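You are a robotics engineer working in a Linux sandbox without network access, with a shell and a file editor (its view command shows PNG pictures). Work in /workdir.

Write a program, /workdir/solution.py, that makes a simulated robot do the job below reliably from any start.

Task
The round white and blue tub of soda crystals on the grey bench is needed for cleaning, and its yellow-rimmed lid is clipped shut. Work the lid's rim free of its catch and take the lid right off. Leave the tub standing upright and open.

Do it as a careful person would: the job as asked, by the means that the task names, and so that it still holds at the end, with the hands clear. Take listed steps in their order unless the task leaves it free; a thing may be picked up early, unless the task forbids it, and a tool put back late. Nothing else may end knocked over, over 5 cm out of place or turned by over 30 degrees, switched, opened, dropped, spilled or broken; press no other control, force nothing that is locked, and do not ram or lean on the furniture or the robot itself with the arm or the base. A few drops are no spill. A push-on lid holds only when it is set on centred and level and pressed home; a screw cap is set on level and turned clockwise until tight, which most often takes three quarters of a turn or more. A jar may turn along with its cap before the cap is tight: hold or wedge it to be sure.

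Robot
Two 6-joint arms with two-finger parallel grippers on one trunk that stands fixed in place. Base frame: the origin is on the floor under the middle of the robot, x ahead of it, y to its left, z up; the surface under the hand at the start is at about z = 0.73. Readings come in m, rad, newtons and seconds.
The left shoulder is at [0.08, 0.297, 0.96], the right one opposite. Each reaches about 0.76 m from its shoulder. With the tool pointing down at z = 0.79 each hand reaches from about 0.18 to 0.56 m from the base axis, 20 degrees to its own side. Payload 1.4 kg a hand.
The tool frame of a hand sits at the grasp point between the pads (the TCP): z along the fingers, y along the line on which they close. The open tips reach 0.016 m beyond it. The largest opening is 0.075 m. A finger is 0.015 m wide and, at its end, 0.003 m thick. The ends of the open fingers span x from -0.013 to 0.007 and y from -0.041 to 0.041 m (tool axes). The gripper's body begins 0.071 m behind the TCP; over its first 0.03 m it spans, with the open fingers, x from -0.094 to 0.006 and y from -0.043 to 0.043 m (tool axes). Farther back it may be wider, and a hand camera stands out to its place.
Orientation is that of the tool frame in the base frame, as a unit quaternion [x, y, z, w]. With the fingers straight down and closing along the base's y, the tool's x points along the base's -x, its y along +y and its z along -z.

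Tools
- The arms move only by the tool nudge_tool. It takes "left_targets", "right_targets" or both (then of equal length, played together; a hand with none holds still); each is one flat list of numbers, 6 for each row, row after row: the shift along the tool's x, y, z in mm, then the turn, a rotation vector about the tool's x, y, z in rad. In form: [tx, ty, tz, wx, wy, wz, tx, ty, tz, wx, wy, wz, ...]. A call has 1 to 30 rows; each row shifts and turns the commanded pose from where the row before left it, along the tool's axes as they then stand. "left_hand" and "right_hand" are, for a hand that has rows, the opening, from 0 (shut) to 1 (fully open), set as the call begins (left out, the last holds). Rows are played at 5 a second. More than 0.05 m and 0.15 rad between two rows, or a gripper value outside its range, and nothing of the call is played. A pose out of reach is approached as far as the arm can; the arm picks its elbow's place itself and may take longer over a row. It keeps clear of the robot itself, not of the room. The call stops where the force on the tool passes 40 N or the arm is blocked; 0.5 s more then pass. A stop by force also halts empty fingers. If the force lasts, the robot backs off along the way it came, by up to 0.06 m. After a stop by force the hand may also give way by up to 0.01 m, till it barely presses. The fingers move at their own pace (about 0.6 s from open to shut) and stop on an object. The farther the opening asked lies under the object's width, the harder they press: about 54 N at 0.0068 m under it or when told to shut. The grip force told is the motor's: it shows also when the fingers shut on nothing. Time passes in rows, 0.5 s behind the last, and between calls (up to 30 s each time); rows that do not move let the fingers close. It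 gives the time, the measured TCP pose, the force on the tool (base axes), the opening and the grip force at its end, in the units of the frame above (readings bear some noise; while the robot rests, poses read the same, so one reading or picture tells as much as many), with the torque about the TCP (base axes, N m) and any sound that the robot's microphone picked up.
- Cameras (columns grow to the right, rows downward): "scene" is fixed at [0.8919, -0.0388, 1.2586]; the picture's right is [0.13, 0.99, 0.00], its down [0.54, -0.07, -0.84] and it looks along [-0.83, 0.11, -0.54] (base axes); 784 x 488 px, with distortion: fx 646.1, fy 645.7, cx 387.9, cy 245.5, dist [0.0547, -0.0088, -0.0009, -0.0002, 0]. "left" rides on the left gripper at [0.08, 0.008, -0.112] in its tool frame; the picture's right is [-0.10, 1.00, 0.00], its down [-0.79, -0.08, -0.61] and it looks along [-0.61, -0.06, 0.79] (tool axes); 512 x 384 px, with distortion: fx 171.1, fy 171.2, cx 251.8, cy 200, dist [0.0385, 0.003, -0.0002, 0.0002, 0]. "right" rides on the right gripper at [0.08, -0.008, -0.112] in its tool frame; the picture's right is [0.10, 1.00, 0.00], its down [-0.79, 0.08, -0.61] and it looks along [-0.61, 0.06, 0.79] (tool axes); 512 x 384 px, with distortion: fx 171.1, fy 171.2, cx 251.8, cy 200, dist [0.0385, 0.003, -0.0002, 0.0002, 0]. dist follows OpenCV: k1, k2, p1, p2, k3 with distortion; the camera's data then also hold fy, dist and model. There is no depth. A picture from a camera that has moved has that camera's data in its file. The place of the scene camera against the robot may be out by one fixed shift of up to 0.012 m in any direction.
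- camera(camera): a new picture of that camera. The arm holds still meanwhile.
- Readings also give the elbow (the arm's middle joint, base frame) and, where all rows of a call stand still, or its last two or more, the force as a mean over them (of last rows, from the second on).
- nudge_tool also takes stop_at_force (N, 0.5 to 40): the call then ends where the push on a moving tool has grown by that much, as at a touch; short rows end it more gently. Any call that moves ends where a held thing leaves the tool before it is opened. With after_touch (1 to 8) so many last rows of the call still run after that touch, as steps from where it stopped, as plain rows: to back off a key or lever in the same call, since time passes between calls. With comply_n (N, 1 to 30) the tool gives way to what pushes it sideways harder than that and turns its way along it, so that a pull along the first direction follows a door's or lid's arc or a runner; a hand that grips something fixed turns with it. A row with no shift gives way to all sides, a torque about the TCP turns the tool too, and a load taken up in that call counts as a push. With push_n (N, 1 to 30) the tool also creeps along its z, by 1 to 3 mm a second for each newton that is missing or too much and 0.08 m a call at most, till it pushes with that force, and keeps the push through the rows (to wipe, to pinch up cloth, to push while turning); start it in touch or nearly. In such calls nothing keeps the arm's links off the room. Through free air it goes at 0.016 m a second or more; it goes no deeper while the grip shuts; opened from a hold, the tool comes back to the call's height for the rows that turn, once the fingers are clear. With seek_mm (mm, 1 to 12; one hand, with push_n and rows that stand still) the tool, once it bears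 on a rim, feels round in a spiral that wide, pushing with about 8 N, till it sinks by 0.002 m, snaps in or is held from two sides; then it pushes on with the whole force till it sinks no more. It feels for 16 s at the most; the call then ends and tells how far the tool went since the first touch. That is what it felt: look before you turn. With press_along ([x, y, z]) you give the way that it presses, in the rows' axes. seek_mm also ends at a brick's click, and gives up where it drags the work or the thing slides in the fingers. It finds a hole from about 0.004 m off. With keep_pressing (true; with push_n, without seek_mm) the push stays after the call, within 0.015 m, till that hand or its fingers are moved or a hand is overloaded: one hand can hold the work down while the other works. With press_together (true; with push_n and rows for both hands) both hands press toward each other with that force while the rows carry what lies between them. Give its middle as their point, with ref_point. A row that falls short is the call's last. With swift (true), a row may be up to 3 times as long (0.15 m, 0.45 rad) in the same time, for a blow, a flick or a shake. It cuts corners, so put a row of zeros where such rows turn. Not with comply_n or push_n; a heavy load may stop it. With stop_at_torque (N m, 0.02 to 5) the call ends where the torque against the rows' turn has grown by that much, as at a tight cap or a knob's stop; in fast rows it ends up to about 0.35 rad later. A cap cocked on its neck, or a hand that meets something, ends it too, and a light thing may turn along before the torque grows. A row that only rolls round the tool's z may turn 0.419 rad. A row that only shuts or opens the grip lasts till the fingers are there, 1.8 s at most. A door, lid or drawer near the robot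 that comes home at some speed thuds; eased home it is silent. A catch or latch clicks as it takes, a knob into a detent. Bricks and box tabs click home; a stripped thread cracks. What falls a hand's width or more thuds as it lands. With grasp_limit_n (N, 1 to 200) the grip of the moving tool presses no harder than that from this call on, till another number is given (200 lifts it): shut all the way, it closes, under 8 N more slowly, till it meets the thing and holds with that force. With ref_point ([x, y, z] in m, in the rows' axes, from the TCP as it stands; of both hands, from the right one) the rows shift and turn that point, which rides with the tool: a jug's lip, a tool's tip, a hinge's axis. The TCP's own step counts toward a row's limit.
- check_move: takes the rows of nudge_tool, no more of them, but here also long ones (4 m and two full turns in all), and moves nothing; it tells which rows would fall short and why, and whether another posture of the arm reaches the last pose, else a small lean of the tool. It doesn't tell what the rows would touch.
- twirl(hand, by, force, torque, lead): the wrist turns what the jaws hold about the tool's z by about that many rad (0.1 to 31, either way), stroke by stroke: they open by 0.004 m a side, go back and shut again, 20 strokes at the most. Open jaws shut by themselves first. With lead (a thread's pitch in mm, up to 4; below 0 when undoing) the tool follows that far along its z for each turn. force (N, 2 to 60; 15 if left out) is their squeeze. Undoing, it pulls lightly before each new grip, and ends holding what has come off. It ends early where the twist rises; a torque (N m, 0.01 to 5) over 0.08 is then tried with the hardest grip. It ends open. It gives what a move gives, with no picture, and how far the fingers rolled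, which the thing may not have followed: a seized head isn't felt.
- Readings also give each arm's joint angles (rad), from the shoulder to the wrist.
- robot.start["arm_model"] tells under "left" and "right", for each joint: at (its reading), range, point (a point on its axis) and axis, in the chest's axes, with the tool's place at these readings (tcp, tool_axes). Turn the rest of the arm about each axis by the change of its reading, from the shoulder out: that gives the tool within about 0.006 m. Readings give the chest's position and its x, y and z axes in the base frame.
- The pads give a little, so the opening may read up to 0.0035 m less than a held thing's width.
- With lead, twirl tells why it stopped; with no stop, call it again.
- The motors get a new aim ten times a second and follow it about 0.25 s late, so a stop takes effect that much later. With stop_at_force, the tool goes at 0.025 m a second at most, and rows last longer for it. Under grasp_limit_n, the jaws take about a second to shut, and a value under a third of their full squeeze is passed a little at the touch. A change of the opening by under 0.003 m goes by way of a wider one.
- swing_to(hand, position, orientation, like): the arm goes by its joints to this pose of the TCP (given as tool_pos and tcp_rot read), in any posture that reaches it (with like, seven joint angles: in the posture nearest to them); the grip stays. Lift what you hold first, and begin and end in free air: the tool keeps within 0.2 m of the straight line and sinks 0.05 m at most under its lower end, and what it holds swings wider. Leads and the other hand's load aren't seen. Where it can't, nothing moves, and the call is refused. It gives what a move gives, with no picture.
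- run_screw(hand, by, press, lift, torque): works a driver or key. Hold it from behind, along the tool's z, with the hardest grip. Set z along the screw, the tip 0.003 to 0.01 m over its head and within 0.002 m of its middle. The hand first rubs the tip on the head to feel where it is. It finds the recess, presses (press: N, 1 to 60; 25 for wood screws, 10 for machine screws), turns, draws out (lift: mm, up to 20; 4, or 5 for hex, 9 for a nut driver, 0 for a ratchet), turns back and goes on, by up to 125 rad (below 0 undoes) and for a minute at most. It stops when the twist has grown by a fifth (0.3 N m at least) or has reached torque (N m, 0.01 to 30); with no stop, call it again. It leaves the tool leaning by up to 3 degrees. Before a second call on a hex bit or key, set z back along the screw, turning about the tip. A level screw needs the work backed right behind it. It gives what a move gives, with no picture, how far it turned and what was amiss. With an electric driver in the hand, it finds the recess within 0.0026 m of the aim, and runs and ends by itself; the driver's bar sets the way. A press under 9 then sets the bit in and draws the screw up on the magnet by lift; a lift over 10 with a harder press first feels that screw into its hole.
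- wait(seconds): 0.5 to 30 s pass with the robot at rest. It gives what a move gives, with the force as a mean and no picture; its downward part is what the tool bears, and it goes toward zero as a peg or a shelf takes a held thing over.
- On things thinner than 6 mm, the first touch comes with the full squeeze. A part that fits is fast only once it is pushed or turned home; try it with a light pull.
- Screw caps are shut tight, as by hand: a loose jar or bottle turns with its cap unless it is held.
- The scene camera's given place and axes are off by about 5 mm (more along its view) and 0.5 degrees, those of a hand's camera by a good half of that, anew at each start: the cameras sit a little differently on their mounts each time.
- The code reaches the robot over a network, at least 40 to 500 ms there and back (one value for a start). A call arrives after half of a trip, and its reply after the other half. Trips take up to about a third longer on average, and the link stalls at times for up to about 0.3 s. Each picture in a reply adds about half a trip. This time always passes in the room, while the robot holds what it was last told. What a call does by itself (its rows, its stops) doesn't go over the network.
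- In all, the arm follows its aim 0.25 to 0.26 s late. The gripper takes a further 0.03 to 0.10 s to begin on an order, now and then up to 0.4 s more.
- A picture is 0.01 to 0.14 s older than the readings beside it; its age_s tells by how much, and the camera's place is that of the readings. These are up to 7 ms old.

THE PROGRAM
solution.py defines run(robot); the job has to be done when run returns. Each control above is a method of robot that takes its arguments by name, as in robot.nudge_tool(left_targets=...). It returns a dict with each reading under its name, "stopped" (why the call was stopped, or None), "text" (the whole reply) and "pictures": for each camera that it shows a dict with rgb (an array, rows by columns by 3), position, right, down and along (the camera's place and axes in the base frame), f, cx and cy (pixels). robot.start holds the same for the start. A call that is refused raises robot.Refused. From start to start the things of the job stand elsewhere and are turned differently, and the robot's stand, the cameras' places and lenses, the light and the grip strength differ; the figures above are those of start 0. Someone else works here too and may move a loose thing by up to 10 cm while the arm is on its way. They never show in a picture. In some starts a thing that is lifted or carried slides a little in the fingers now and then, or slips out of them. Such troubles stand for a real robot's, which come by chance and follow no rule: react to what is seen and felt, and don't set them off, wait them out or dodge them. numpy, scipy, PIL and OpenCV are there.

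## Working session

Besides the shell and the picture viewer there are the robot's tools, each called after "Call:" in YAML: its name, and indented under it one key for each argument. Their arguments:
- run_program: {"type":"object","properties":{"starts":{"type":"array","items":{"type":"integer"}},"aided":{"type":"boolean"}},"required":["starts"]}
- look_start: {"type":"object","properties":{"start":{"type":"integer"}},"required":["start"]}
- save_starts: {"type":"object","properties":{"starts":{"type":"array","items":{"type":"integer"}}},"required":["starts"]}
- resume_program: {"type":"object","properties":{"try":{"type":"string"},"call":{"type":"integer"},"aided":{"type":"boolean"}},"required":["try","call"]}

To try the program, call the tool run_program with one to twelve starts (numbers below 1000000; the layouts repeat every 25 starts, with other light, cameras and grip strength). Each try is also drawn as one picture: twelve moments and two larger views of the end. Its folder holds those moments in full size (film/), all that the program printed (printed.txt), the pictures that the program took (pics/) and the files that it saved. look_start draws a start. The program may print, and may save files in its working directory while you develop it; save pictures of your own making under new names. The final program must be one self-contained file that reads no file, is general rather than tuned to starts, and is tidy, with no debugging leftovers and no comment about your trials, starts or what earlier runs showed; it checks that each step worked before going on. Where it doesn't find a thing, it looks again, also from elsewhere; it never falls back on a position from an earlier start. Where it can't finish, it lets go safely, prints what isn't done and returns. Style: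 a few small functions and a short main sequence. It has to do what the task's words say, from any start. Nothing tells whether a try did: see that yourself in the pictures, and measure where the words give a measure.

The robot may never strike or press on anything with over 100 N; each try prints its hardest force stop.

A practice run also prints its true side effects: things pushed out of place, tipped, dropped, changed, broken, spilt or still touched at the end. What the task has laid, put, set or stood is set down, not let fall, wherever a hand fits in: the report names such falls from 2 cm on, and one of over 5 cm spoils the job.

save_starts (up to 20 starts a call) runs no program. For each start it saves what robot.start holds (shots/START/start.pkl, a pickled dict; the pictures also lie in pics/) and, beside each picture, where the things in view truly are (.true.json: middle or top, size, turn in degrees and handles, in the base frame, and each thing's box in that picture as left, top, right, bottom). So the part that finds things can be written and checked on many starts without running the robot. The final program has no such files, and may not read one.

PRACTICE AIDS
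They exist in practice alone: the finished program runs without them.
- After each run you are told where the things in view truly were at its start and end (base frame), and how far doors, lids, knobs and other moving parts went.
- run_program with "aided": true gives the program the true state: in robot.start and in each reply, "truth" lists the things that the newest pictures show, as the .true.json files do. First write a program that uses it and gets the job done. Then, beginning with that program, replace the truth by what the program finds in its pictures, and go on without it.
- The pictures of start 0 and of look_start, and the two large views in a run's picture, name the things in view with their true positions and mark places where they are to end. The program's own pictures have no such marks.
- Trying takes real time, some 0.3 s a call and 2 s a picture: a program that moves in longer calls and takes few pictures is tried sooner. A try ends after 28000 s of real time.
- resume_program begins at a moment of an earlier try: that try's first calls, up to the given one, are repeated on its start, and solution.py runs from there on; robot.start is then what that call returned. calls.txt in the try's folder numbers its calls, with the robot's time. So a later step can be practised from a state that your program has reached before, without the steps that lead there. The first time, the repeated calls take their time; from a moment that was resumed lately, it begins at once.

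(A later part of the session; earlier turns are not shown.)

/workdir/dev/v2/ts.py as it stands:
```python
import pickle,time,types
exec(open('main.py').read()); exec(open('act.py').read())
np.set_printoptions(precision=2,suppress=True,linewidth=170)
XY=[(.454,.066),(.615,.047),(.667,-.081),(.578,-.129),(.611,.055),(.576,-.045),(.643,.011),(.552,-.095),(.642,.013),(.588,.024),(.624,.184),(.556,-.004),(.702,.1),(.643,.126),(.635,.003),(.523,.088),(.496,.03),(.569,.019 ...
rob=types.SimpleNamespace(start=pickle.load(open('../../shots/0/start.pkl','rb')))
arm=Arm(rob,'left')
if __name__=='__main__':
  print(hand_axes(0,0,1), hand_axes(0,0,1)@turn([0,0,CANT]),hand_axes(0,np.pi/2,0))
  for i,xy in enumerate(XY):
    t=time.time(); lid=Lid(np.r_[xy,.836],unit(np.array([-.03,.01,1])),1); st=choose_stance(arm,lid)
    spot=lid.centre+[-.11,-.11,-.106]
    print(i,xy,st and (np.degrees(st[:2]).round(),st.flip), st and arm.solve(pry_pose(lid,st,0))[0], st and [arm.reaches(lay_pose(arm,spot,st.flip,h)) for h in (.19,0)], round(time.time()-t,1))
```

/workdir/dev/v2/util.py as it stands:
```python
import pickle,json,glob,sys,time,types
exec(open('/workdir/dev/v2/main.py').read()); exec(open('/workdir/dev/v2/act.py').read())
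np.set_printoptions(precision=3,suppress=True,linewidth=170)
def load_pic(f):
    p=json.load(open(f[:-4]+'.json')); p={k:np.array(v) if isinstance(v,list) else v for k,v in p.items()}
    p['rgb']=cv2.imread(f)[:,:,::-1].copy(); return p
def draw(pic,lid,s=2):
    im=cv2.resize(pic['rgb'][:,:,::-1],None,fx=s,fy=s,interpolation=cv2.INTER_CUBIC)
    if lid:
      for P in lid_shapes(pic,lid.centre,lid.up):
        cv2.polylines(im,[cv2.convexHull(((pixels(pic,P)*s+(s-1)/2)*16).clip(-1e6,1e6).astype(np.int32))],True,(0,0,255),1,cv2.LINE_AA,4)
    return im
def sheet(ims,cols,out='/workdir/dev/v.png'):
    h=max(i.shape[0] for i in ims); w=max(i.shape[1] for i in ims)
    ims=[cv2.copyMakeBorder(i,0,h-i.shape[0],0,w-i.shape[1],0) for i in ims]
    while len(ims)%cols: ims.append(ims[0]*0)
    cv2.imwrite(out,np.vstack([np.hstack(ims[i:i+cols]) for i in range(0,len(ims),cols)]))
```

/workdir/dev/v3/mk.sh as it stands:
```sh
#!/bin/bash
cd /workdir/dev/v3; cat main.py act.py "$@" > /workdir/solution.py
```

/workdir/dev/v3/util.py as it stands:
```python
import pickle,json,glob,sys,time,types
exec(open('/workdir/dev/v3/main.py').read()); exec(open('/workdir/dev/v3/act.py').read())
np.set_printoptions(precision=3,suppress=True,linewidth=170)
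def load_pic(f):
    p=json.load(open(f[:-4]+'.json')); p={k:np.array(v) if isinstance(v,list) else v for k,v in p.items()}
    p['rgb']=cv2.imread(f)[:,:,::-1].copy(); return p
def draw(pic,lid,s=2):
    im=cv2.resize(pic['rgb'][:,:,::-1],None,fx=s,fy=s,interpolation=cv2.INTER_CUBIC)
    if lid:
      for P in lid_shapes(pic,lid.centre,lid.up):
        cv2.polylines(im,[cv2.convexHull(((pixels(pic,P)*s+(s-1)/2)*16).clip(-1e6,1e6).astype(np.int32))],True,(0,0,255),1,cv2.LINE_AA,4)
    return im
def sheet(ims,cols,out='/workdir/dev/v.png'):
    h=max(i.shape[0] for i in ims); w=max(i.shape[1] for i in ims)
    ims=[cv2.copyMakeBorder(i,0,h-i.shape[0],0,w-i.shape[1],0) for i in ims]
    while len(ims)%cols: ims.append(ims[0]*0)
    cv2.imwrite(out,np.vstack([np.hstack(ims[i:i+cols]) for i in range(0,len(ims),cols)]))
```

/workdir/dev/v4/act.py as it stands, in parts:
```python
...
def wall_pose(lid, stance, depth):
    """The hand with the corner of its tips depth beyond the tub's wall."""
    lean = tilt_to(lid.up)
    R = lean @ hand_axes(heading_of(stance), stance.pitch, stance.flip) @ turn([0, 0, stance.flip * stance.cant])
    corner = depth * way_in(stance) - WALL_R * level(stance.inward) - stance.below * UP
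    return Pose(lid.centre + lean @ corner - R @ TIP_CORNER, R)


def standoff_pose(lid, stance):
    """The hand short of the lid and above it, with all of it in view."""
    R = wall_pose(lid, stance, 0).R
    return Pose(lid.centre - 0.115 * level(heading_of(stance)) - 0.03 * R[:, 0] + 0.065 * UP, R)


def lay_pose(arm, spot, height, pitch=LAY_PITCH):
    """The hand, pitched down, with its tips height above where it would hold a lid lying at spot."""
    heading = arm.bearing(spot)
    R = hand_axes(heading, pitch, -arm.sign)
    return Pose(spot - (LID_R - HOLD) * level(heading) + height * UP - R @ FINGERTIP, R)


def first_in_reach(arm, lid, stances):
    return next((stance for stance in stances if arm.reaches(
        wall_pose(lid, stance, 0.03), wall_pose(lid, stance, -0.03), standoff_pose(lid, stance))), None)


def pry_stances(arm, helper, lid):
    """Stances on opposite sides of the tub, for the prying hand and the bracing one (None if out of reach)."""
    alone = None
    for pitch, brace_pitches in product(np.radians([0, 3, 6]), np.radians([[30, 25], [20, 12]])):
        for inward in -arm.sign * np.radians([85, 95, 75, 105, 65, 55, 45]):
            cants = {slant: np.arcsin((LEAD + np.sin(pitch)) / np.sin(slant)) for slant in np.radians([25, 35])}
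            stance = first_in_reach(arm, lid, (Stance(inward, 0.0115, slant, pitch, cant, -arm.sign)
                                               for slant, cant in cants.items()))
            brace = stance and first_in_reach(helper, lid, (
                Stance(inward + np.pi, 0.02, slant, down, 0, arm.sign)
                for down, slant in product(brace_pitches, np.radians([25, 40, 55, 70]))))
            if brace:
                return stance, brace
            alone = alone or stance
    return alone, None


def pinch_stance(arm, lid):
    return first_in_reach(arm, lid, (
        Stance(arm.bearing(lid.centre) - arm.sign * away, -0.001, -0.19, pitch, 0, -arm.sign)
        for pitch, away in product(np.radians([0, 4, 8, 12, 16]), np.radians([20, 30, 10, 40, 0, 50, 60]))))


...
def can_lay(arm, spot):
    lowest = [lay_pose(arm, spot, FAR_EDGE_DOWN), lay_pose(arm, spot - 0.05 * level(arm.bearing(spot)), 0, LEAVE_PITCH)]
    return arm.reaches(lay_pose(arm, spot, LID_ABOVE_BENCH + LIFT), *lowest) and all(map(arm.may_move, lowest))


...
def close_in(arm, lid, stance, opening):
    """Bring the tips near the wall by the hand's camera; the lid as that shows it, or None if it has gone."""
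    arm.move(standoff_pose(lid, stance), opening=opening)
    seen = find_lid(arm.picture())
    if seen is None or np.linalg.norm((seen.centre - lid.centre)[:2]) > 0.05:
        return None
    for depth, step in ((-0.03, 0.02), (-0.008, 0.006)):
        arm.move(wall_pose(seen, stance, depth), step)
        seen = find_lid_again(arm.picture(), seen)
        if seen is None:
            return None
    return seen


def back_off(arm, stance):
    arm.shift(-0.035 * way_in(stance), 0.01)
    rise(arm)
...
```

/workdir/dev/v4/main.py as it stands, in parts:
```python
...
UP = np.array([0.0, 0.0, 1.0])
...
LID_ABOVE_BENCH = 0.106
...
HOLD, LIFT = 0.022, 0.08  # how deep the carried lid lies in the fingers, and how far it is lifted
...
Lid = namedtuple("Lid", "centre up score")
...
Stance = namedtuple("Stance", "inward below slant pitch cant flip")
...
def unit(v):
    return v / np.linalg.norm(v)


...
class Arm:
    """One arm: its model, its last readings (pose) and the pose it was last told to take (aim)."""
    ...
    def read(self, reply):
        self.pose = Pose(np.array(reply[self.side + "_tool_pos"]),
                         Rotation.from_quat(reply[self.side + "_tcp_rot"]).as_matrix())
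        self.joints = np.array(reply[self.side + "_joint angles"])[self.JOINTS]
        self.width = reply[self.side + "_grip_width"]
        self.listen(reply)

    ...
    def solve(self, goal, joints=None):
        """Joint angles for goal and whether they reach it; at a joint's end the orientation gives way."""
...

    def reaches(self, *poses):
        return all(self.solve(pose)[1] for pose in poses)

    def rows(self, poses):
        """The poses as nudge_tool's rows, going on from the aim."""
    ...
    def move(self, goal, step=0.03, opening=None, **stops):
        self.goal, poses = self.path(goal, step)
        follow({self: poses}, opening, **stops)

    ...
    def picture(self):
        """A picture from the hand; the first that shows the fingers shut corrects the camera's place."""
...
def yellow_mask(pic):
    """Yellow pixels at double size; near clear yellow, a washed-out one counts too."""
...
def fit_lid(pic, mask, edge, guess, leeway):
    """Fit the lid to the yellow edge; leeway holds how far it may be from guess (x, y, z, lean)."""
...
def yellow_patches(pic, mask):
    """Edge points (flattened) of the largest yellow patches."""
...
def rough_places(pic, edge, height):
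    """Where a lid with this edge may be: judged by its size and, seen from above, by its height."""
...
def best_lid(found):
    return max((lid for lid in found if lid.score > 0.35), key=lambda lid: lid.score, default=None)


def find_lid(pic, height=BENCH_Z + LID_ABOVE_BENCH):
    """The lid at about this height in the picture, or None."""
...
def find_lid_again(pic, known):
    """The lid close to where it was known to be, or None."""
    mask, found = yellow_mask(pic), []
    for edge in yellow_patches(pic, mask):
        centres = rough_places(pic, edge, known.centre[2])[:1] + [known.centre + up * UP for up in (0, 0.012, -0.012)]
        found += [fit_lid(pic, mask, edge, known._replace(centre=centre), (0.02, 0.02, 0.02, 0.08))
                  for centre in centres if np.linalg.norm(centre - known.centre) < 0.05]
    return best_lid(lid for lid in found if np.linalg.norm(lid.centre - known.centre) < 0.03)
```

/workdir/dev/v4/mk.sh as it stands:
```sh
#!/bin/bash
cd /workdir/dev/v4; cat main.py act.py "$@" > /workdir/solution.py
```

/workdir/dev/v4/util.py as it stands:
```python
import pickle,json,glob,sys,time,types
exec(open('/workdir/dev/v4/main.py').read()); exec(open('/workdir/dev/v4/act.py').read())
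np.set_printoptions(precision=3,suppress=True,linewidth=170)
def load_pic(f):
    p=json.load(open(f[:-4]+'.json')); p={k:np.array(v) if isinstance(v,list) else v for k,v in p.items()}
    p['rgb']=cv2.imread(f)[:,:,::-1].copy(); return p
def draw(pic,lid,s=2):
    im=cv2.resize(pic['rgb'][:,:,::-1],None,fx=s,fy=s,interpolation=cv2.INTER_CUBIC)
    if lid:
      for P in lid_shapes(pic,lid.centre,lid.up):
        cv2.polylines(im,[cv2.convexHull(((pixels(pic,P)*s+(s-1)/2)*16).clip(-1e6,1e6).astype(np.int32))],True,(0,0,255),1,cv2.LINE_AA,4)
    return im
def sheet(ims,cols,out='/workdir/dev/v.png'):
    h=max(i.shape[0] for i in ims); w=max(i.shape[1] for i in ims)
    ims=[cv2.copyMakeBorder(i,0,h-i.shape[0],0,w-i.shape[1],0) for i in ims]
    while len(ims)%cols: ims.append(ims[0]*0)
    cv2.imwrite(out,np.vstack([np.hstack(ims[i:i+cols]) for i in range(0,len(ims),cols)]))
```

View /workdir/runs/041_start420/film.png

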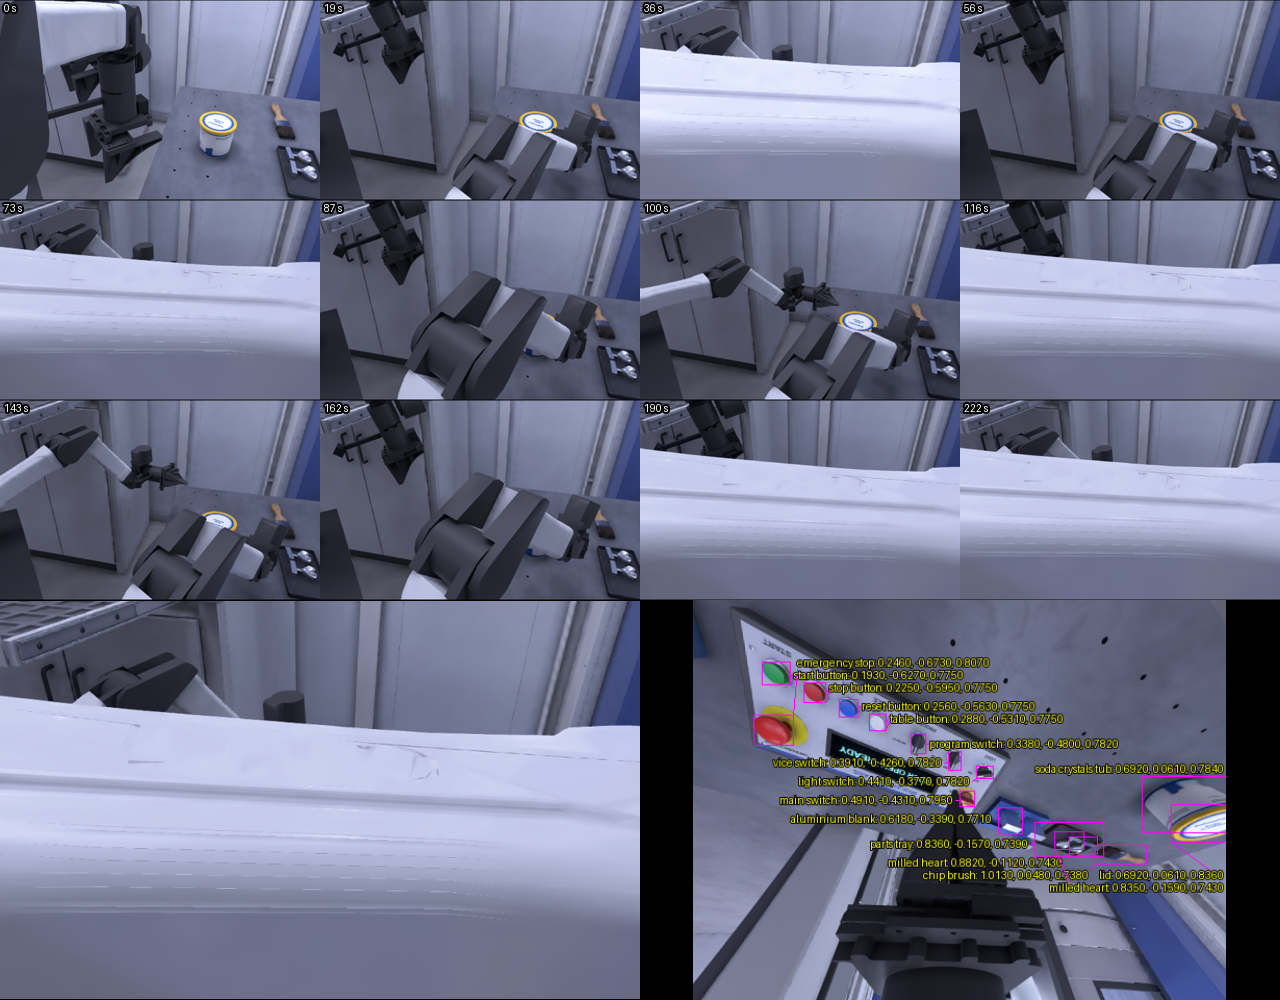

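```bash
cd /workdir; ls runs | grep -E "start(20|120|220|12|112|24|124|2|302|10|110)$"; ls shots; python3 - <<'E'
import pickle,numpy as np
s=pickle.load(open('/workdir/shots/0/start.pkl','rb'))
m=s['arm_model']['left']
for k in m: print(k,np.round(m[k],3).tolist())
E
```

```text
008_start10
009_start10
010_start10
011_start10
012_start12
014_start2
015_start2
016_start2
017_start2
018_start2
021_start10
021_start12
021_start2
021_start24
022_start10
023_start10
025_start10
026_start12
029_start12
029_start24
031_start110
040_start302
0
1
10
11
12
13
14
15
16
17
18
19
2
20
21
22
23
24
25
26
27
28
29
3
30
31
32
33
34
35
36
37
38
39
4
5
6
7
8
9
at [0.145, 0.384, 0.0, 1.489, 1.263, 1.578, 0.146]
range [[-2.583, 3.019], [-1.536, 2.059], [0.0, 0.0], [0.035, 3.054], [-1.536, 1.536], [0.035, 3.107], [-2.059, 2.059]]
point [[0.06, 0.3, -0.041], [0.08, 0.297, 0.0], [0.08, 0.297, 0.0], [0.178, 0.283, 0.245], [0.427, 0.246, 0.229], [0.466, 0.24, 0.155], [0.427, 0.246, 0.12]]
axis [[0.0, 0.0, -1.0], [0.145, 0.99, 0.0], [0.0, 0.0, 0.0], [0.145, 0.99, 0.0], [0.145, 0.99, 0.0], [0.989, -0.145, 0.006], [-0.007, -0.006, 1.0]]Traceback (most recent call last):
  File "<stdin>", line 4, in <module>
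    return _wrapfunc(a, 'round', decimals=decimals, out=out)
    return _wrapit(obj, method, *args, **kwds)
    result = getattr(arr, method)(*args, **kwds)
numpy._core._exceptions._UFuncOutputCastingError: Cannot cast ufunc 'multiply' output from dtype('float64') to dtype('bool') with casting rule 'same_kind'
```

```bash
cd /workdir; cat > /tmp/a.py <<'E'
exec(open('/workdir/dev/v4/util.py').read())
fs=sorted(glob.glob('/workdir/runs/041_start420/pics/*_left.png'))
ims=[]
for f in fs[2::3]+fs[3::3]:
    pic=load_pic(f); mask=yellow_mask(pic)
    print(f[-12:],pic['position'],pic['along'],pic['right'],pic.get('age_s'))
    L=[]
    for edge in yellow_patches(pic,mask):
        for c in rough_places(pic,edge,0.8)[:1]:
          for t in (0,0.1,0.2):
            l=fit_lid(pic,mask,edge,Lid(c,unit(np.array([t,0,1])),0),(0.05,0.05,0.05,0.15)); L.append(l)
    l=max(L,key=lambda l:l.score); print('    ',l)
    ims.append(draw(pic,l,2)[0:400,400:800])
sheet(ims,6)
E
python3 /tmp/a.py
```

```text
017_left.png [0.53  0.24  0.907] [ 0.918 -0.38  -0.109] [-0.151 -0.082 -0.985] 0.024
     Lid(centre=array([0.702, 0.069, 0.811]), up=array([ 0.101, -0.   ,  0.995]), score=np.float64(0.7267385098487011))
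044_left.png [0.526 0.239 0.905] [ 0.918 -0.378 -0.117] [-0.158 -0.08  -0.984] 0.021
     Lid(centre=array([0.702, 0.068, 0.811]), up=array([0.096, 0.003, 0.995]), score=np.float64(0.7156208741574596))
072_left.png [0.524 0.242 0.902] [ 0.918 -0.379 -0.113] [-0.155 -0.082 -0.985] 0.049
     Lid(centre=array([0.702, 0.068, 0.811]), up=array([0.096, 0.004, 0.995]), score=np.float64(0.7361678184701499))
099_left.png [0.529 0.24  0.905] [ 0.92  -0.377 -0.109] [-0.15  -0.082 -0.985] 0.027
     Lid(centre=array([0.703, 0.068, 0.811]), up=array([0.094, 0.003, 0.996]), score=np.float64(0.7296771703628528))
125_left.png [0.528 0.241 0.906] [ 0.919 -0.381 -0.104] [-0.146 -0.083 -0.986] 0.021
     Lid(centre=array([0.702, 0.069, 0.811]), up=array([ 0.098, -0.001,  0.995]), score=np.float64(0.720774835092711))
149_left.png [0.532 0.241 0.904] [ 0.92  -0.378 -0.099] [-0.141 -0.085 -0.986] 0.048
     Lid(centre=array([0.701, 0.071, 0.812]), up=array([0.118, 0.   , 0.993]), score=np.float64(0.6883347683069518))
020_left.png [0.563 0.22  0.816] [ 0.916 -0.368 -0.161] [-0.204 -0.082 -0.976] 0.045
     Lid(centre=array([0.689, 0.064, 0.77 ]), up=array([0.21 , 0.005, 0.978]), score=np.float64(0.7814668011573778))
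047_left.png [0.562 0.221 0.809] [ 0.898 -0.382 -0.218] [-0.27  -0.087 -0.959] 0.032
     Lid(centre=array([0.686, 0.064, 0.766]), up=array([0.232, 0.009, 0.973]), score=np.float64(0.836335023015018))
075_left.png [0.564 0.22  0.815] [ 0.906 -0.376 -0.196] [-0.246 -0.091 -0.965] 0.044
     Lid(centre=array([0.685, 0.064, 0.766]), up=array([0.226, 0.005, 0.974]), score=np.float64(0.7694368340943682))
101_left.png [0.561 0.218 0.805] [ 0.915 -0.364 -0.175] [-0.222 -0.09  -0.971] 0.042
     Lid(centre=array([0.686, 0.063, 0.763]), up=array([0.225, 0.02 , 0.974]), score=np.float64(0.8129548428973074))
127_left.png [0.561 0.219 0.802] [ 0.913 -0.366 -0.179] [-0.225 -0.086 -0.971] 0.039
     Lid(centre=array([0.685, 0.063, 0.764]), up=array([0.224, 0.019, 0.974]), score=np.float64(0.8794049170728021))
152_left.png [0.561 0.22  0.808] [ 0.917 -0.367 -0.155] [-0.201 -0.089 -0.976] 0.022
     Lid(centre=array([0.689, 0.063, 0.77 ]), up=array([0.207, 0.02 , 0.978]), score=np.float64(0.849552711795761))
```

View /workdir/dev/v.png

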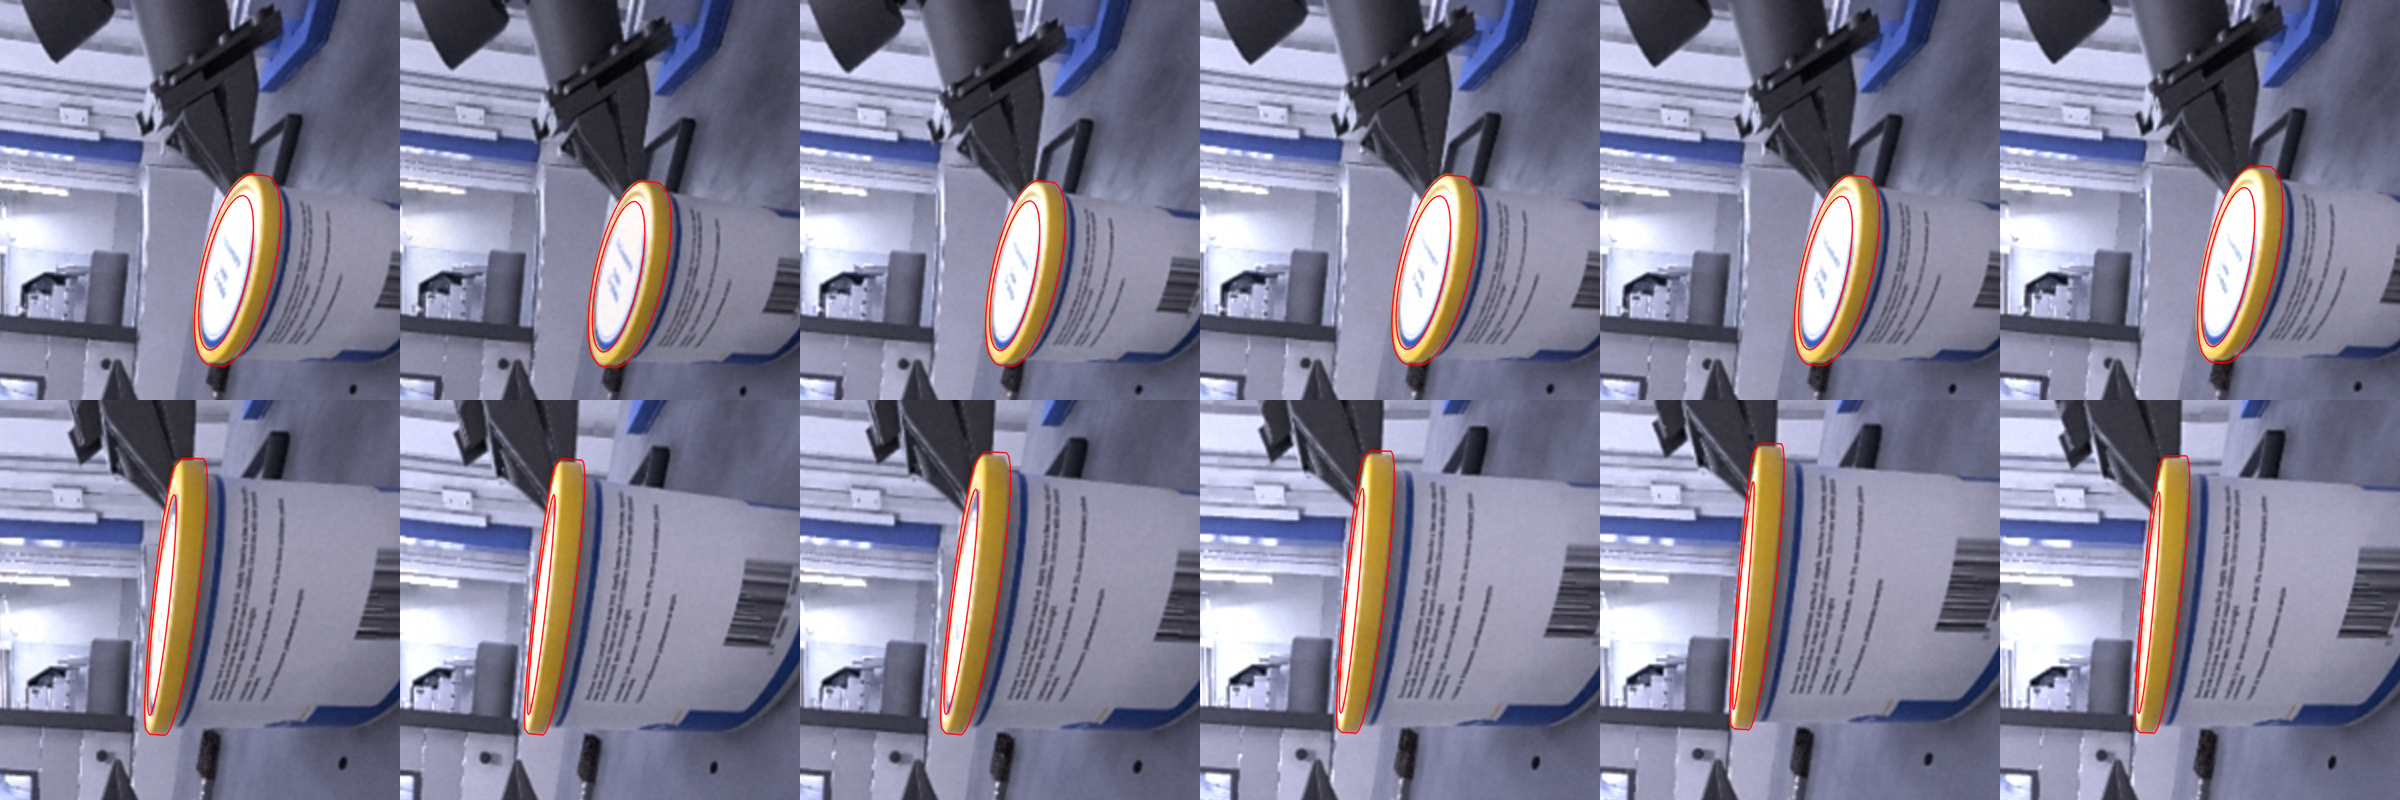

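```bash
cd /workdir; cat dev/v4/ts.py; cat > /tmp/a.py <<'E'
exec(open('/workdir/dev/v4/util.py').read())
for n in range(25):
    s=pickle.load(open(f'/workdir/shots/{n}/start.pkl','rb'))
    r=types.SimpleNamespace(start=s); arms=[Arm(r,x,[]) for x in('left','right')]
    t=[x for f in glob.glob(f'/workdir/shots/{n}/pics/*.true.json') for x in (lambda j:j['things'] if isinstance(j,dict) else j)(json.load(open(f))) if x['name']=='lid']
    if not t: print(n,'?'); continue
    lid=Lid(np.array(t[0]['centre']),UP,1)
    st,br=pry_stances(*arms,lid)
    pi=pinch_stance(arms[0],lid)
    f=lambda a,s:a.solve(wall_pose(lid,s,0))[0][[1,2,3,4]].round(2)
    print(n,lid.centre[:2],np.degrees([st.inward,st.slant,st.pitch]).round(),f(arms[0],st),np.degrees([br.slant,br.pitch]).round(),f(arms[1],br),f(arms[0],pi), 'scene' , find_lid(s['pictures']['scene']) is not None, s['pictures']['scene']['position'])
E
python3 /tmp/a.py
```

```text
exec(open('util.py').read())
XY=[(.454,.066),(.615,.047),(.667,-.081),(.578,-.129),(.611,.055),(.576,-.045),(.643,.011),(.552,-.095),(.642,.013),(.588,.024),(.624,.184),(.556,-.004),(.702,.1),(.643,.126),(.635,.003),(.523,.088),(.496,.03),(.569,.019),(.581,-.021),(.555,.12),(.692,.061),(.611,.083),(.404,.008),(.553,.067),(.658,-.146)]
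f=lambda x: x and '/'.join(f'{np.degrees(v):.0f}' for v in (x.inward,x.slant,x.pitch,x.cant))
for s,xy in enumerate(XY):
    S=pickle.load(open(f'../../shots/{s}/start.pkl','rb')); rb=types.SimpleNamespace(start=S); A,B=Arm(rb,'left',[]),Arm(rb,'right',[]); lid=Lid(np.r_[xy,.843],UP,1)
    t=time.time(); a,b=pry_stances(A,B,lid); print(s,f(a),f(b),f(pinch_stance(A,lid)),f'{time.time()-t:.1f}s',end=' | ' if s%2==0 else '\n')
0 [0.454 0.066] [-95.  25.   3.] [ 1.13  2.06 -1.45  0.33] [25. 30.] [ 0.69  2.12 -0.61  1.02] [ 0.95  2.23 -1.39  0.32] scene True [ 0.892 -0.039  1.259]
1 [0.615 0.047] [-85.  25.   0.] [ 1.36  1.38 -1.18  0.56] [25. 30.] [1.3  0.78 0.3  0.76] [ 1.18  1.71 -1.32  0.68] scene True [ 0.194 -0.448  1.341]
2 [ 0.667 -0.081] [-85.  35.   0.] [ 1.49  1.05 -0.96  0.99] [40. 30.] [1.26 0.88 0.21 0.79] [ 1.46  1.   -0.89  0.75] scene True [1.049 0.009 1.312]
3 [ 0.578 -0.129] [-85.  25.   0.] [ 1.37  1.38 -1.17  0.92] [25. 30.] [1.12 1.1  0.51 0.58] [ 1.31  1.35 -1.09  0.72] scene True [ 0.143 -0.519  1.365]
4 [0.611 0.055] [-85.  25.   0.] [ 1.35  1.41 -1.19  0.54] [25. 30.] [1.29 0.82 0.27 0.77] [ 1.17  1.75 -1.35  0.68] scene True [0.642 0.385 1.513]
5 [ 0.576 -0.045] [-85.  25.   0.] [ 1.3   1.55 -1.28  0.75] [25. 30.] [1.07 1.24 0.22 0.66] [ 1.2   1.66 -1.29  0.69] scene True [ 0.967 -0.071  1.292]
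6 [0.643 0.011] [-85.  25.   0.] [ 1.45  1.16 -1.04  0.62] [40. 30.] [ 1.17  1.09 -0.01  0.92] [ 1.26  1.49 -1.18  0.71] scene True [ 0.883 -0.397  1.263]
7 [ 0.552 -0.095] [-85.  25.   0.] [ 1.29  1.6  -1.32  0.87] [25. 30.] [0.99 1.37 0.28 0.61] [ 1.22  1.6  -1.25  0.7 ] scene True [ 0.548 -0.633  1.252]
8 [0.642 0.013] [-85.  25.   0.] [ 1.45  1.17 -1.04  0.62] [40. 30.] [ 1.17  1.1  -0.01  0.92] [ 1.26  1.5  -1.18  0.71] scene True [ 1.022 -0.035  1.301]
9 [0.588 0.024] [-85.  25.   0.] [ 1.31  1.55 -1.28  0.61] [25. 30.] [1.14 1.12 0.15 0.74] [ 1.16  1.78 -1.37  0.67] scene True [0.848 0.241 1.383]
10 [0.624 0.184] [-85.  25.   0.] [ 1.43  1.22 -1.07  0.29] [55. 30.] [ 1.22  1.02 -0.14  1.44] [ 1.13  1.88 -1.44  0.66] scene True [0.727 0.426 1.487]
11 [ 0.556 -0.004] [-85.  25.   0.] [ 1.26  1.71 -1.39  0.68] [25. 30.] [1.   1.39 0.05 0.71] [ 1.14  1.85 -1.42  0.66] scene True [ 0.928 -0.076  1.374]
12 [0.702 0.1  ] [-85.  35.   0.] [ 1.54  0.91 -0.89  0.65] [70. 25.] [ 1.29  0.98 -0.25  1.55] [ 1.32  1.35 -1.09  0.72] scene True [ 0.935 -0.129  1.428]
13 [0.643 0.126] [-85.  25.   0.] [ 1.45  1.15 -1.03  0.41] [55. 30.] [ 1.17  1.12 -0.18  1.34] [ 1.18  1.72 -1.33  0.68] scene True [0.988 0.135 1.371]
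14 [0.635 0.003] [-85.  25.   0.] [ 1.43  1.21 -1.07  0.64] [40. 30.] [ 1.13  1.17 -0.04  0.91] [ 1.25  1.51 -1.19  0.71] scene True [0.815 0.318 1.395]
15 [0.523 0.088] [-95.  25.   0.] [ 1.26  1.68 -1.37  0.28] [25. 30.] [ 0.87  1.74 -0.4   1.01] [ 1.16  1.78 -1.37  0.19] scene True [0.904 0.15  1.309]
16 [0.496 0.03 ] [-95.  25.   0.] [ 1.23  1.82 -1.47  0.42] [25. 30.] [ 0.75  1.97 -0.48  0.93] [ 1.11  1.97 -1.51  0.38] scene True [ 0.941 -0.109  1.373]
17 [0.569 0.019] [-85.  25.   0.] [ 1.27  1.65 -1.35  0.62] [25. 30.] [1.06 1.28 0.07 0.74] [ 1.14  1.85 -1.42  0.66] scene True [ 0.057 -0.356  1.503]
18 [ 0.581 -0.021] [-85.  25.   0.] [ 1.31  1.55 -1.28  0.7 ] [25. 30.] [1.09 1.2  0.19 0.68] [ 1.19  1.7  -1.32  0.69] scene True [0.707 0.252 1.469]
19 [0.555 0.12 ] [-85.  25.   0.] [ 1.25  1.72 -1.4   0.4 ] [25. 30.] [ 1.11  1.21 -0.04  0.87] [ 1.12  1.91 -1.46  0.4 ] scene True [0.913 0.073 1.347]
20 [0.692 0.061] [-85.  35.   0.] [ 1.5   1.02 -0.95  0.72] [55. 30.] [ 1.29  0.87 -0.03  1.22] [ 1.32  1.33 -1.08  0.73] scene True [ 0.995 -0.228  1.31 ]
21 [0.611 0.083] [-85.  25.   0.] [ 1.35  1.41 -1.19  0.48] [25. 30.] [1.33 0.74 0.27 0.8 ] [ 1.15  1.8  -1.39  0.67] scene True [1.029 0.147 1.317]
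22 [0.404 0.008] [-105.   25.    3.] [ 1.12  2.08 -1.46  0.31] [25. 30.] [ 0.52  2.57 -0.93  1.14] [ 0.95  2.25 -1.4   0.31] scene True [ 0.778 -0.237  1.304]
23 [0.553 0.067] [-85.  25.   0.] [ 1.24  1.75 -1.42  0.52] [25. 30.] [ 1.04  1.34 -0.04  0.8 ] [ 1.15  1.82 -1.4   0.42] scene True [ 0.903 -0.018  1.347]
24 [ 0.658 -0.146] [-85.  35.   0.] [ 1.55  0.91 -0.89  1.1 ] [40. 30.] [1.25 0.89 0.31 0.71] [ 1.45  1.03 -0.91  0.98] scene True [0.689 0.322 1.43 ]
```

```bash
cd /workdir/dev/v4; cp -r ../v4 ../v4_run041; python3 - <<'E'
import re
m=open('main.py').read()
m=m.replace('''        return all(self.solve(pose)[1] for pose in poses)
''','''        """Whether the poses are in easy reach: with a nearly straight elbow, the readings stray far."""
        return all(reached and joints[2] > 0.85 for joints, reached in map(self.solve, poses))
''')
open('main.py','w').write(m)
E
cat > ts.py <<'E'
exec(open('util.py').read())
XY=[(.454,.066),(.615,.047),(.667,-.081),(.578,-.129),(.611,.055),(.576,-.045),(.643,.011),(.552,-.095),(.642,.013),(.588,.024),(.624,.184),(.556,-.004),(.702,.1),(.643,.126),(.635,.003),(.523,.088),(.496,.03),(.569,.019),(.581,-.021),(.555,.12),(.692,.061),(.611,.083),(.404,.008),(.553,.067),(.658,-.146)]
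f=lambda x: x and '/'.join(f'{np.degrees(v):.0f}' for v in (x.inward,x.slant,x.pitch))
for s,xy in enumerate(XY):
  S=pickle.load(open(f'../../shots/{s}/start.pkl','rb')); rb=types.SimpleNamespace(start=S); A,B=Arm(rb,'left',[]),Arm(rb,'right',[]); print(s,end=' ')
  for dx in (0,0.02,0.06):
    lid=Lid(np.r_[xy,.836]+[dx,0,0],UP,1)
    t=time.time(); a,b=pry_stances(A,B,lid); print(f(a),f(b),f(pinch_stance(A,lid)),f'{time.time()-t:.1f}s',end=' | ')
  print()
E
python3 ts.py
```

```text
0 -95/25/3 85/25/30 -61/-11/4 0.1s | -105/35/0 75/25/30 -59/-11/4 0.1s | -95/25/0 85/25/30 -67/-11/0 0.0s | 
1 -85/25/0 95/40/30 -44/-11/0 0.0s | -85/25/0 95/40/30 -44/-11/0 0.0s | -85/35/0 95/55/30 -42/-11/0 0.0s | 
2 -75/25/0 105/55/30 -42/-11/0 0.0s | -75/35/0 105/70/30 -41/-11/0 0.0s | -55/35/0 None None 1.2s | 
3 -85/25/0 95/25/30 -60/-11/0 0.0s | -85/25/0 95/40/30 -59/-11/0 0.0s | -85/35/0 95/40/30 -47/-11/0 0.0s | 
4 -85/25/0 95/40/30 -44/-11/0 0.0s | -85/25/0 95/40/30 -43/-11/0 0.0s | -85/35/0 95/55/30 -42/-11/0 0.0s | 
5 -85/25/0 95/25/30 -54/-11/0 0.0s | -85/25/0 95/25/30 -53/-11/0 0.0s | -85/25/0 95/40/30 -51/-11/0 0.0s | 
6 -85/25/0 95/40/30 -46/-11/0 0.0s | -85/35/0 95/55/30 -46/-11/0 0.0s | -75/35/0 105/70/20 -44/-11/0 0.2s | 
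7 -85/25/0 95/25/30 -59/-11/0 0.0s | -85/25/0 95/25/30 -58/-11/0 0.0s | -85/25/0 95/40/30 -56/-11/0 0.0s | 
8 -85/25/0 95/40/30 -46/-11/0 0.0s | -85/35/0 95/55/30 -45/-11/0 0.0s | -75/35/0 105/70/20 -44/-11/0 0.2s | 
9 -85/25/0 95/25/30 -48/-11/0 0.0s | -85/25/0 95/40/30 -47/-11/0 0.0s | -85/25/0 95/40/30 -45/-11/0 0.0s | 
10 -85/25/0 95/70/30 -32/-11/0 0.0s | -85/25/0 95/70/12 -31/-11/0 0.2s | -85/35/0 None -31/-11/0 1.9s | 
11 -85/25/0 95/25/30 -52/-11/0 0.0s | -85/25/0 95/25/30 -51/-11/0 0.0s | -85/25/0 95/40/30 -49/-11/0 0.0s | 
12 -75/25/0 None -37/-11/0 1.5s | -75/35/0 None -37/-11/0 1.7s | -55/25/0 None -26/-11/0 1.4s | 
13 -85/25/0 95/55/30 -37/-11/0 0.0s | -85/25/0 95/70/25 -36/-11/0 0.0s | -75/35/0 None -35/-11/0 1.7s | 
14 -85/25/0 95/40/30 -47/-11/0 0.0s | -85/25/0 95/55/30 -47/-11/0 0.0s | -75/35/0 105/70/25 -45/-11/0 0.0s | 
15 -95/25/0 85/25/30 -65/-11/0 0.0s | -85/25/0 95/25/30 -54/-11/0 0.0s | -85/25/0 95/25/30 -52/-11/0 0.0s | 
16 -95/25/0 85/25/30 -62/-11/0 0.0s | -95/25/0 85/25/30 -61/-11/0 0.0s | -85/25/0 95/25/30 -59/-11/0 0.0s | 
17 -85/25/0 95/25/30 -49/-11/0 0.0s | -85/25/0 95/25/30 -48/-11/0 0.0s | -85/25/0 95/40/30 -46/-11/0 0.0s | 
18 -85/25/0 95/25/30 -52/-11/0 0.0s | -85/25/0 95/25/30 -51/-11/0 0.0s | -85/25/0 95/40/30 -49/-11/0 0.0s | 
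19 -85/25/0 95/25/30 -50/-11/0 0.0s | -85/25/0 95/25/30 -49/-11/0 0.0s | -85/25/0 95/40/30 -38/-11/0 0.0s | 
20 -85/35/0 95/70/30 -41/-11/0 0.0s | -75/35/0 None -40/-11/0 1.5s | -65/35/0 None -29/-11/0 1.4s | 
21 -85/25/0 95/40/30 -42/-11/0 0.0s | -85/25/0 95/40/30 -41/-11/0 0.0s | -85/35/0 95/70/30 -40/-11/0 0.0s | 
22 -105/25/3 75/25/30 -70/-11/4 0.1s | -105/25/3 75/25/30 -69/-11/4 0.1s | -105/25/0 75/25/30 -76/-11/0 0.0s | 
23 -85/25/0 95/25/30 -55/-11/0 0.0s | -85/25/0 95/25/30 -54/-11/0 0.0s | -85/25/0 95/40/30 -43/-11/0 0.0s | 
24 -75/35/0 105/55/30 -37/-11/0 0.0s | -65/35/0 115/70/25 -36/-11/4 0.1s | None None None 0.6s | 
```

```bash
cd /workdir/dev/v4; python3 - <<'E'
m=open('main.py').read()
m=m.replace('''    def reaches(self, *poses):
        """Whether the poses are in easy reach: with a nearly straight elbow, the readings stray far."""
        return all(reached and joints[2] > 0.85 for joints, reached in map(self.solve, poses))
''','''    def ease(self, *poses):
        """0 if a pose is out of reach, 1 if the elbow is well bent in all: near straight, the readings stray far."""
        return min(reached * min(1, joints[2] / 0.85) for joints, reached in map(self.solve, poses))
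''')
m=m.replace('''    mask, found = yellow_mask(pic), []
    for edge in yellow_patches(pic, mask):
        centres = rough_places(pic, edge, known.centre[2])[:1] + [known.centre + up * UP for up in (0, 0.012, -0.012)]
        found += [fit_lid(pic, mask, edge, known._replace(centre=centre), (0.02, 0.02, 0.02, 0.08))
                  for centre in centres if np.linalg.norm(centre - known.centre) < 0.05]
    return best_lid(lid for lid in found if np.linalg.norm(lid.centre - known.centre) < 0.03)
''','''    mask, found = yellow_mask(pic), []
    for edge in yellow_patches(pic, mask):
        rough = rough_places(pic, edge, known.centre[2])[0]
        if np.linalg.norm(rough - known.centre) < 0.08:
            nod = 0.1 * unit(rough - pic["position"])
            guesses = [Lid(known.centre + rise * UP, known.up, 0) for rise in (0, 0.012, -0.012)]
            guesses += [Lid(rough, unit(known.up + lean), 0) for lean in (0, nod, -nod)]
            found += [fit_lid(pic, mask, edge, guess, (0.02, 0.02, 0.02, 0.08)) for guess in guesses]
    return best_lid(lid for lid in found if np.linalg.norm(lid.centre - known.centre) < 0.06)
''')
open('main.py','w').write(m)
a=open('act.py').read()
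a=a.replace('''def first_in_reach(arm, lid, stances):
    return next((stance for stance in stances if arm.reaches(
        wall_pose(lid, stance, 0.03), wall_pose(lid, stance, -0.03), standoff_pose(lid, stance))), None)
''','''def easiest(arm, lid, stances):
    """The first of the stances that the arm takes most easily, or None if all are out of reach."""
    ease = {stance: arm.ease(wall_pose(lid, stance, 0.03), wall_pose(lid, stance, -0.03), standoff_pose(lid, stance))
            for stance in stances}
    return max(filter(ease.get, ease), key=ease.get, default=None)
''')
a=a.replace('''            stance = first_in_reach(arm, lid, (Stance(inward, 0.0115, slant, pitch, cant, -arm.sign)
                                               for slant, cant in cants.items()))
''','''            stance = easiest(arm, lid, (Stance(inward, 0.0115, slant, pitch, cant, -arm.sign)
                                        for slant, cant in cants.items()))
''')
a=a.replace('first_in_reach','easiest')
a=a.replace("return arm.reaches(lay_pose(arm, spot, LID_ABOVE_BENCH + LIFT), *lowest) and all(map(arm.may_move, lowest))",
"return arm.ease(lay_pose(arm, spot, LID_ABOVE_BENCH + LIFT), *lowest) == 1 and all(map(arm.may_move, lowest))")
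a=a.replace('''    for depth, step in ((-0.03, 0.02), (-0.008, 0.006)):
        arm.move(wall_pose(seen, stance, depth), step)
        seen = find_lid_again(arm.picture(), seen)
        if seen is None:
            return None
    return seen
''','''    for depth, step in ((-0.03, 0.02), (-0.008, 0.006)):
        for _ in range(3):
            arm.move(wall_pose(seen, stance, depth), step)
            before, seen = seen, find_lid_again(arm.picture(), seen)
            if seen is None:
                return None
            if np.linalg.norm(seen.centre - before.centre) < -depth / 2:
                break
    return seen
''')
open('act.py','w').write(a)
E
python3 ts.py; cat t7.py
```

```text
0 -95/25/3 85/25/30 -61/-11/4 0.4s | -105/35/0 75/25/30 -59/-11/4 0.3s | -95/25/0 85/25/30 -67/-11/0 0.2s | 
1 -85/25/0 95/40/30 -44/-11/0 0.2s | -85/25/0 95/40/30 -44/-11/0 0.3s | -85/35/0 95/55/30 -42/-11/0 0.3s | 
2 -85/35/0 95/55/30 -42/-11/0 0.4s | -85/35/0 95/55/30 -41/-11/0 0.4s | -65/35/0 None -30/-11/8 3.5s | 
3 -85/25/0 95/25/30 -60/-11/0 0.3s | -85/25/0 95/40/30 -59/-11/0 0.4s | -85/35/0 95/40/30 -47/-11/0 0.4s | 
4 -85/25/0 95/40/30 -44/-11/0 0.2s | -85/25/0 95/40/30 -43/-11/0 0.3s | -85/35/0 95/55/30 -42/-11/0 0.3s | 
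5 -85/25/0 95/25/30 -54/-11/0 0.3s | -85/25/0 95/25/30 -53/-11/0 0.3s | -85/25/0 95/40/30 -51/-11/0 0.3s | 
6 -85/25/0 95/40/30 -46/-11/0 0.3s | -85/35/0 95/55/30 -46/-11/0 0.3s | -85/35/0 95/70/30 -44/-11/0 0.4s | 
7 -85/25/0 95/25/30 -59/-11/0 0.3s | -85/25/0 95/25/30 -58/-11/0 0.3s | -85/25/0 95/40/30 -56/-11/0 0.3s | 
8 -85/25/0 95/40/30 -46/-11/0 0.3s | -85/35/0 95/55/30 -45/-11/0 0.3s | -85/35/0 95/70/30 -44/-11/0 0.4s | 
9 -85/25/0 95/25/30 -48/-11/0 0.2s | -85/25/0 95/40/30 -47/-11/0 0.2s | -85/25/0 95/40/30 -45/-11/0 0.3s | 
10 -85/25/0 95/70/30 -32/-11/0 0.2s | -85/25/0 95/70/25 -31/-11/0 0.2s | -95/35/6 85/70/12 -31/-11/0 3.8s | 
11 -85/25/0 95/25/30 -52/-11/0 0.2s | -85/25/0 95/25/30 -51/-11/0 0.2s | -85/25/0 95/40/30 -49/-11/0 0.3s | 
12 -85/35/0 95/70/25 -37/-11/0 0.4s | -85/35/3 95/70/12 -37/-11/0 2.5s | -65/35/0 None -26/-11/0 4.3s | 
13 -85/25/0 95/55/30 -37/-11/0 0.2s | -85/25/0 95/70/25 -36/-11/0 0.3s | -85/35/0 95/70/12 -35/-11/0 1.0s | 
14 -85/25/0 95/40/30 -47/-11/0 0.3s | -85/25/0 95/55/30 -47/-11/0 0.3s | -85/35/0 95/70/30 -45/-11/0 0.4s | 
15 -95/25/0 85/25/30 -65/-11/0 0.2s | -85/25/0 95/25/30 -54/-11/0 0.2s | -85/25/0 95/25/30 -52/-11/0 0.2s | 
16 -95/25/0 85/25/30 -62/-11/0 0.2s | -95/25/0 85/25/30 -61/-11/0 0.2s | -85/25/0 95/25/30 -59/-11/0 0.2s | 
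17 -85/25/0 95/25/30 -49/-11/0 0.2s | -85/25/0 95/25/30 -48/-11/0 0.2s | -85/25/0 95/40/30 -46/-11/0 0.3s | 
18 -85/25/0 95/25/30 -52/-11/0 0.2s | -85/25/0 95/25/30 -51/-11/0 0.3s | -85/25/0 95/40/30 -49/-11/0 0.3s | 
19 -85/25/0 95/25/30 -50/-11/0 0.2s | -85/25/0 95/25/30 -49/-11/0 0.2s | -85/25/0 95/40/30 -38/-11/0 0.2s | 
20 -85/35/0 95/70/30 -41/-11/0 0.3s | -85/35/0 95/70/25 -40/-11/0 0.4s | -65/35/0 None -29/-11/0 4.5s | 
21 -85/25/0 95/40/30 -42/-11/0 0.2s | -85/25/0 95/40/30 -41/-11/0 0.2s | -85/35/0 95/70/30 -40/-11/0 0.3s | 
22 -105/25/3 75/25/30 -70/-11/4 0.5s | -105/25/3 75/25/30 -69/-11/4 0.4s | -105/25/0 75/25/30 -76/-11/0 0.3s | 
23 -85/25/0 95/25/30 -55/-11/0 0.2s | -85/25/0 95/25/30 -54/-11/0 0.2s | -85/25/0 95/40/30 -43/-11/0 0.2s | 
24 -85/35/0 95/40/30 -37/-11/0 0.5s | -75/35/0 105/70/30 -36/-11/4 0.5s | -55/35/0 None None 2.9s | 
exec(open('util.py').read())
if len(sys.argv)>1: exec(open(sys.argv[1]).read())
from multiprocessing import Pool
import re
def f(a):
    fn,c=a; l=find_lid(load_pic(fn)); return (np.nan,0) if l is None else (np.linalg.norm(l.centre[:2]-c[:2])*1000,l.score)
def truth(r):
    m=re.search(r'lid \[(.*?)\]',open(r+'/log.txt').read()); return np.array(m.group(1).split(','),float)
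groups={}
groups['scene']=[]
for s in range(40):
    t=json.load(open(glob.glob(f'../../shots/{s}/pics/*scene.true.json')[0])); t=t['things'] if isinstance(t,dict) else t
    t=[x for x in t if x['name']=='lid']
    if t: groups['scene'].append((glob.glob(f'../../shots/{s}/pics/*scene.png')[0],np.array(t[0]['centre'])))
groups['12']=[(x,truth('../../runs/021_start12')) for x in sorted(glob.glob('../../runs/021_start12/pics/*left.png'))[1:]]
groups['21']=[(x,truth('../../runs/028_start21')) for x in sorted(glob.glob('../../runs/028_start21/pics/*left.png'))[1:16]]
groups['first']=[(sorted(glob.glob(r+'/pics/*left.png'))[1],truth(r)) for r in sorted(glob.glob('../../runs/02[12]_*'))]
groups['last']=[(sorted(glob.glob(r+'/pics/*left.png'))[-1],truth(r)) for r in sorted(glob.glob('../../runs/021_start[268]')+glob.glob('../../runs/021_start2[24]')+glob.glob('../../runs/022_*'))]
for k,g in groups.items():
    with Pool(2) as P: r=np.array(P.map(f,g))
    print(k,' '.join(f'{d:.0f}/{s*100:.0f}' for d,s in r))
```

```bash
cd /workdir; dev/v4/mk.sh log.py; cat dev/sum.py
```

```text
import sys,re,glob
for r in sorted(glob.glob(f'/workdir/runs/{sys.argv[1]}_*')):
    print('==',r.split('/')[-1]); out=[]
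    for l in open(r+'/log.txt'):
        l=l.strip()
        if l.startswith('geo'):
            v=l.split(); out.append(f'g{v[2]}/b{v[4]}/s{v[-1][1:]}')
        elif re.match(r'\d+ camera',l):
            m=re.search(r'lid \[(.*?)\] y\S+ t(\d+)',l)
            if m and (abs(float(m.group(1).split(',')[2])-.8365)>.001 or m.group(2)!='0'): out.append(f"[{l.split()[0]}:z{m.group(1).split(',')[2].strip()} t{m.group(2)}]")
        elif re.match(r'\d+ t=',l):
            n=re.sub(r'RF \[.*?\]','',l.split(' q [')[1].split(']',1)[1]).strip()
            if n: out.append(f'<{l.split()[0]}:{n[:110]}>')
        elif l.startswith('find_lid'): out.append('F'+('-' if 'None' in l else l[-4:-1]))
        elif l.startswith('close_in'): out.append('|' if 'Lid' in l else 'LOST|')
        elif l.startswith(('take_lid','lid_lies_on','choose_spot','locate','tub_stands')): out.append(re.sub(r'\s+',' ',l.replace(' -> ','=')).split('] [')[0]+';')
        elif l.startswith('pry_st'): out.append('\n PRY')
        elif l.startswith('pinch_st'): out.append('\n PINCH')
    print(' '.join(out))
```

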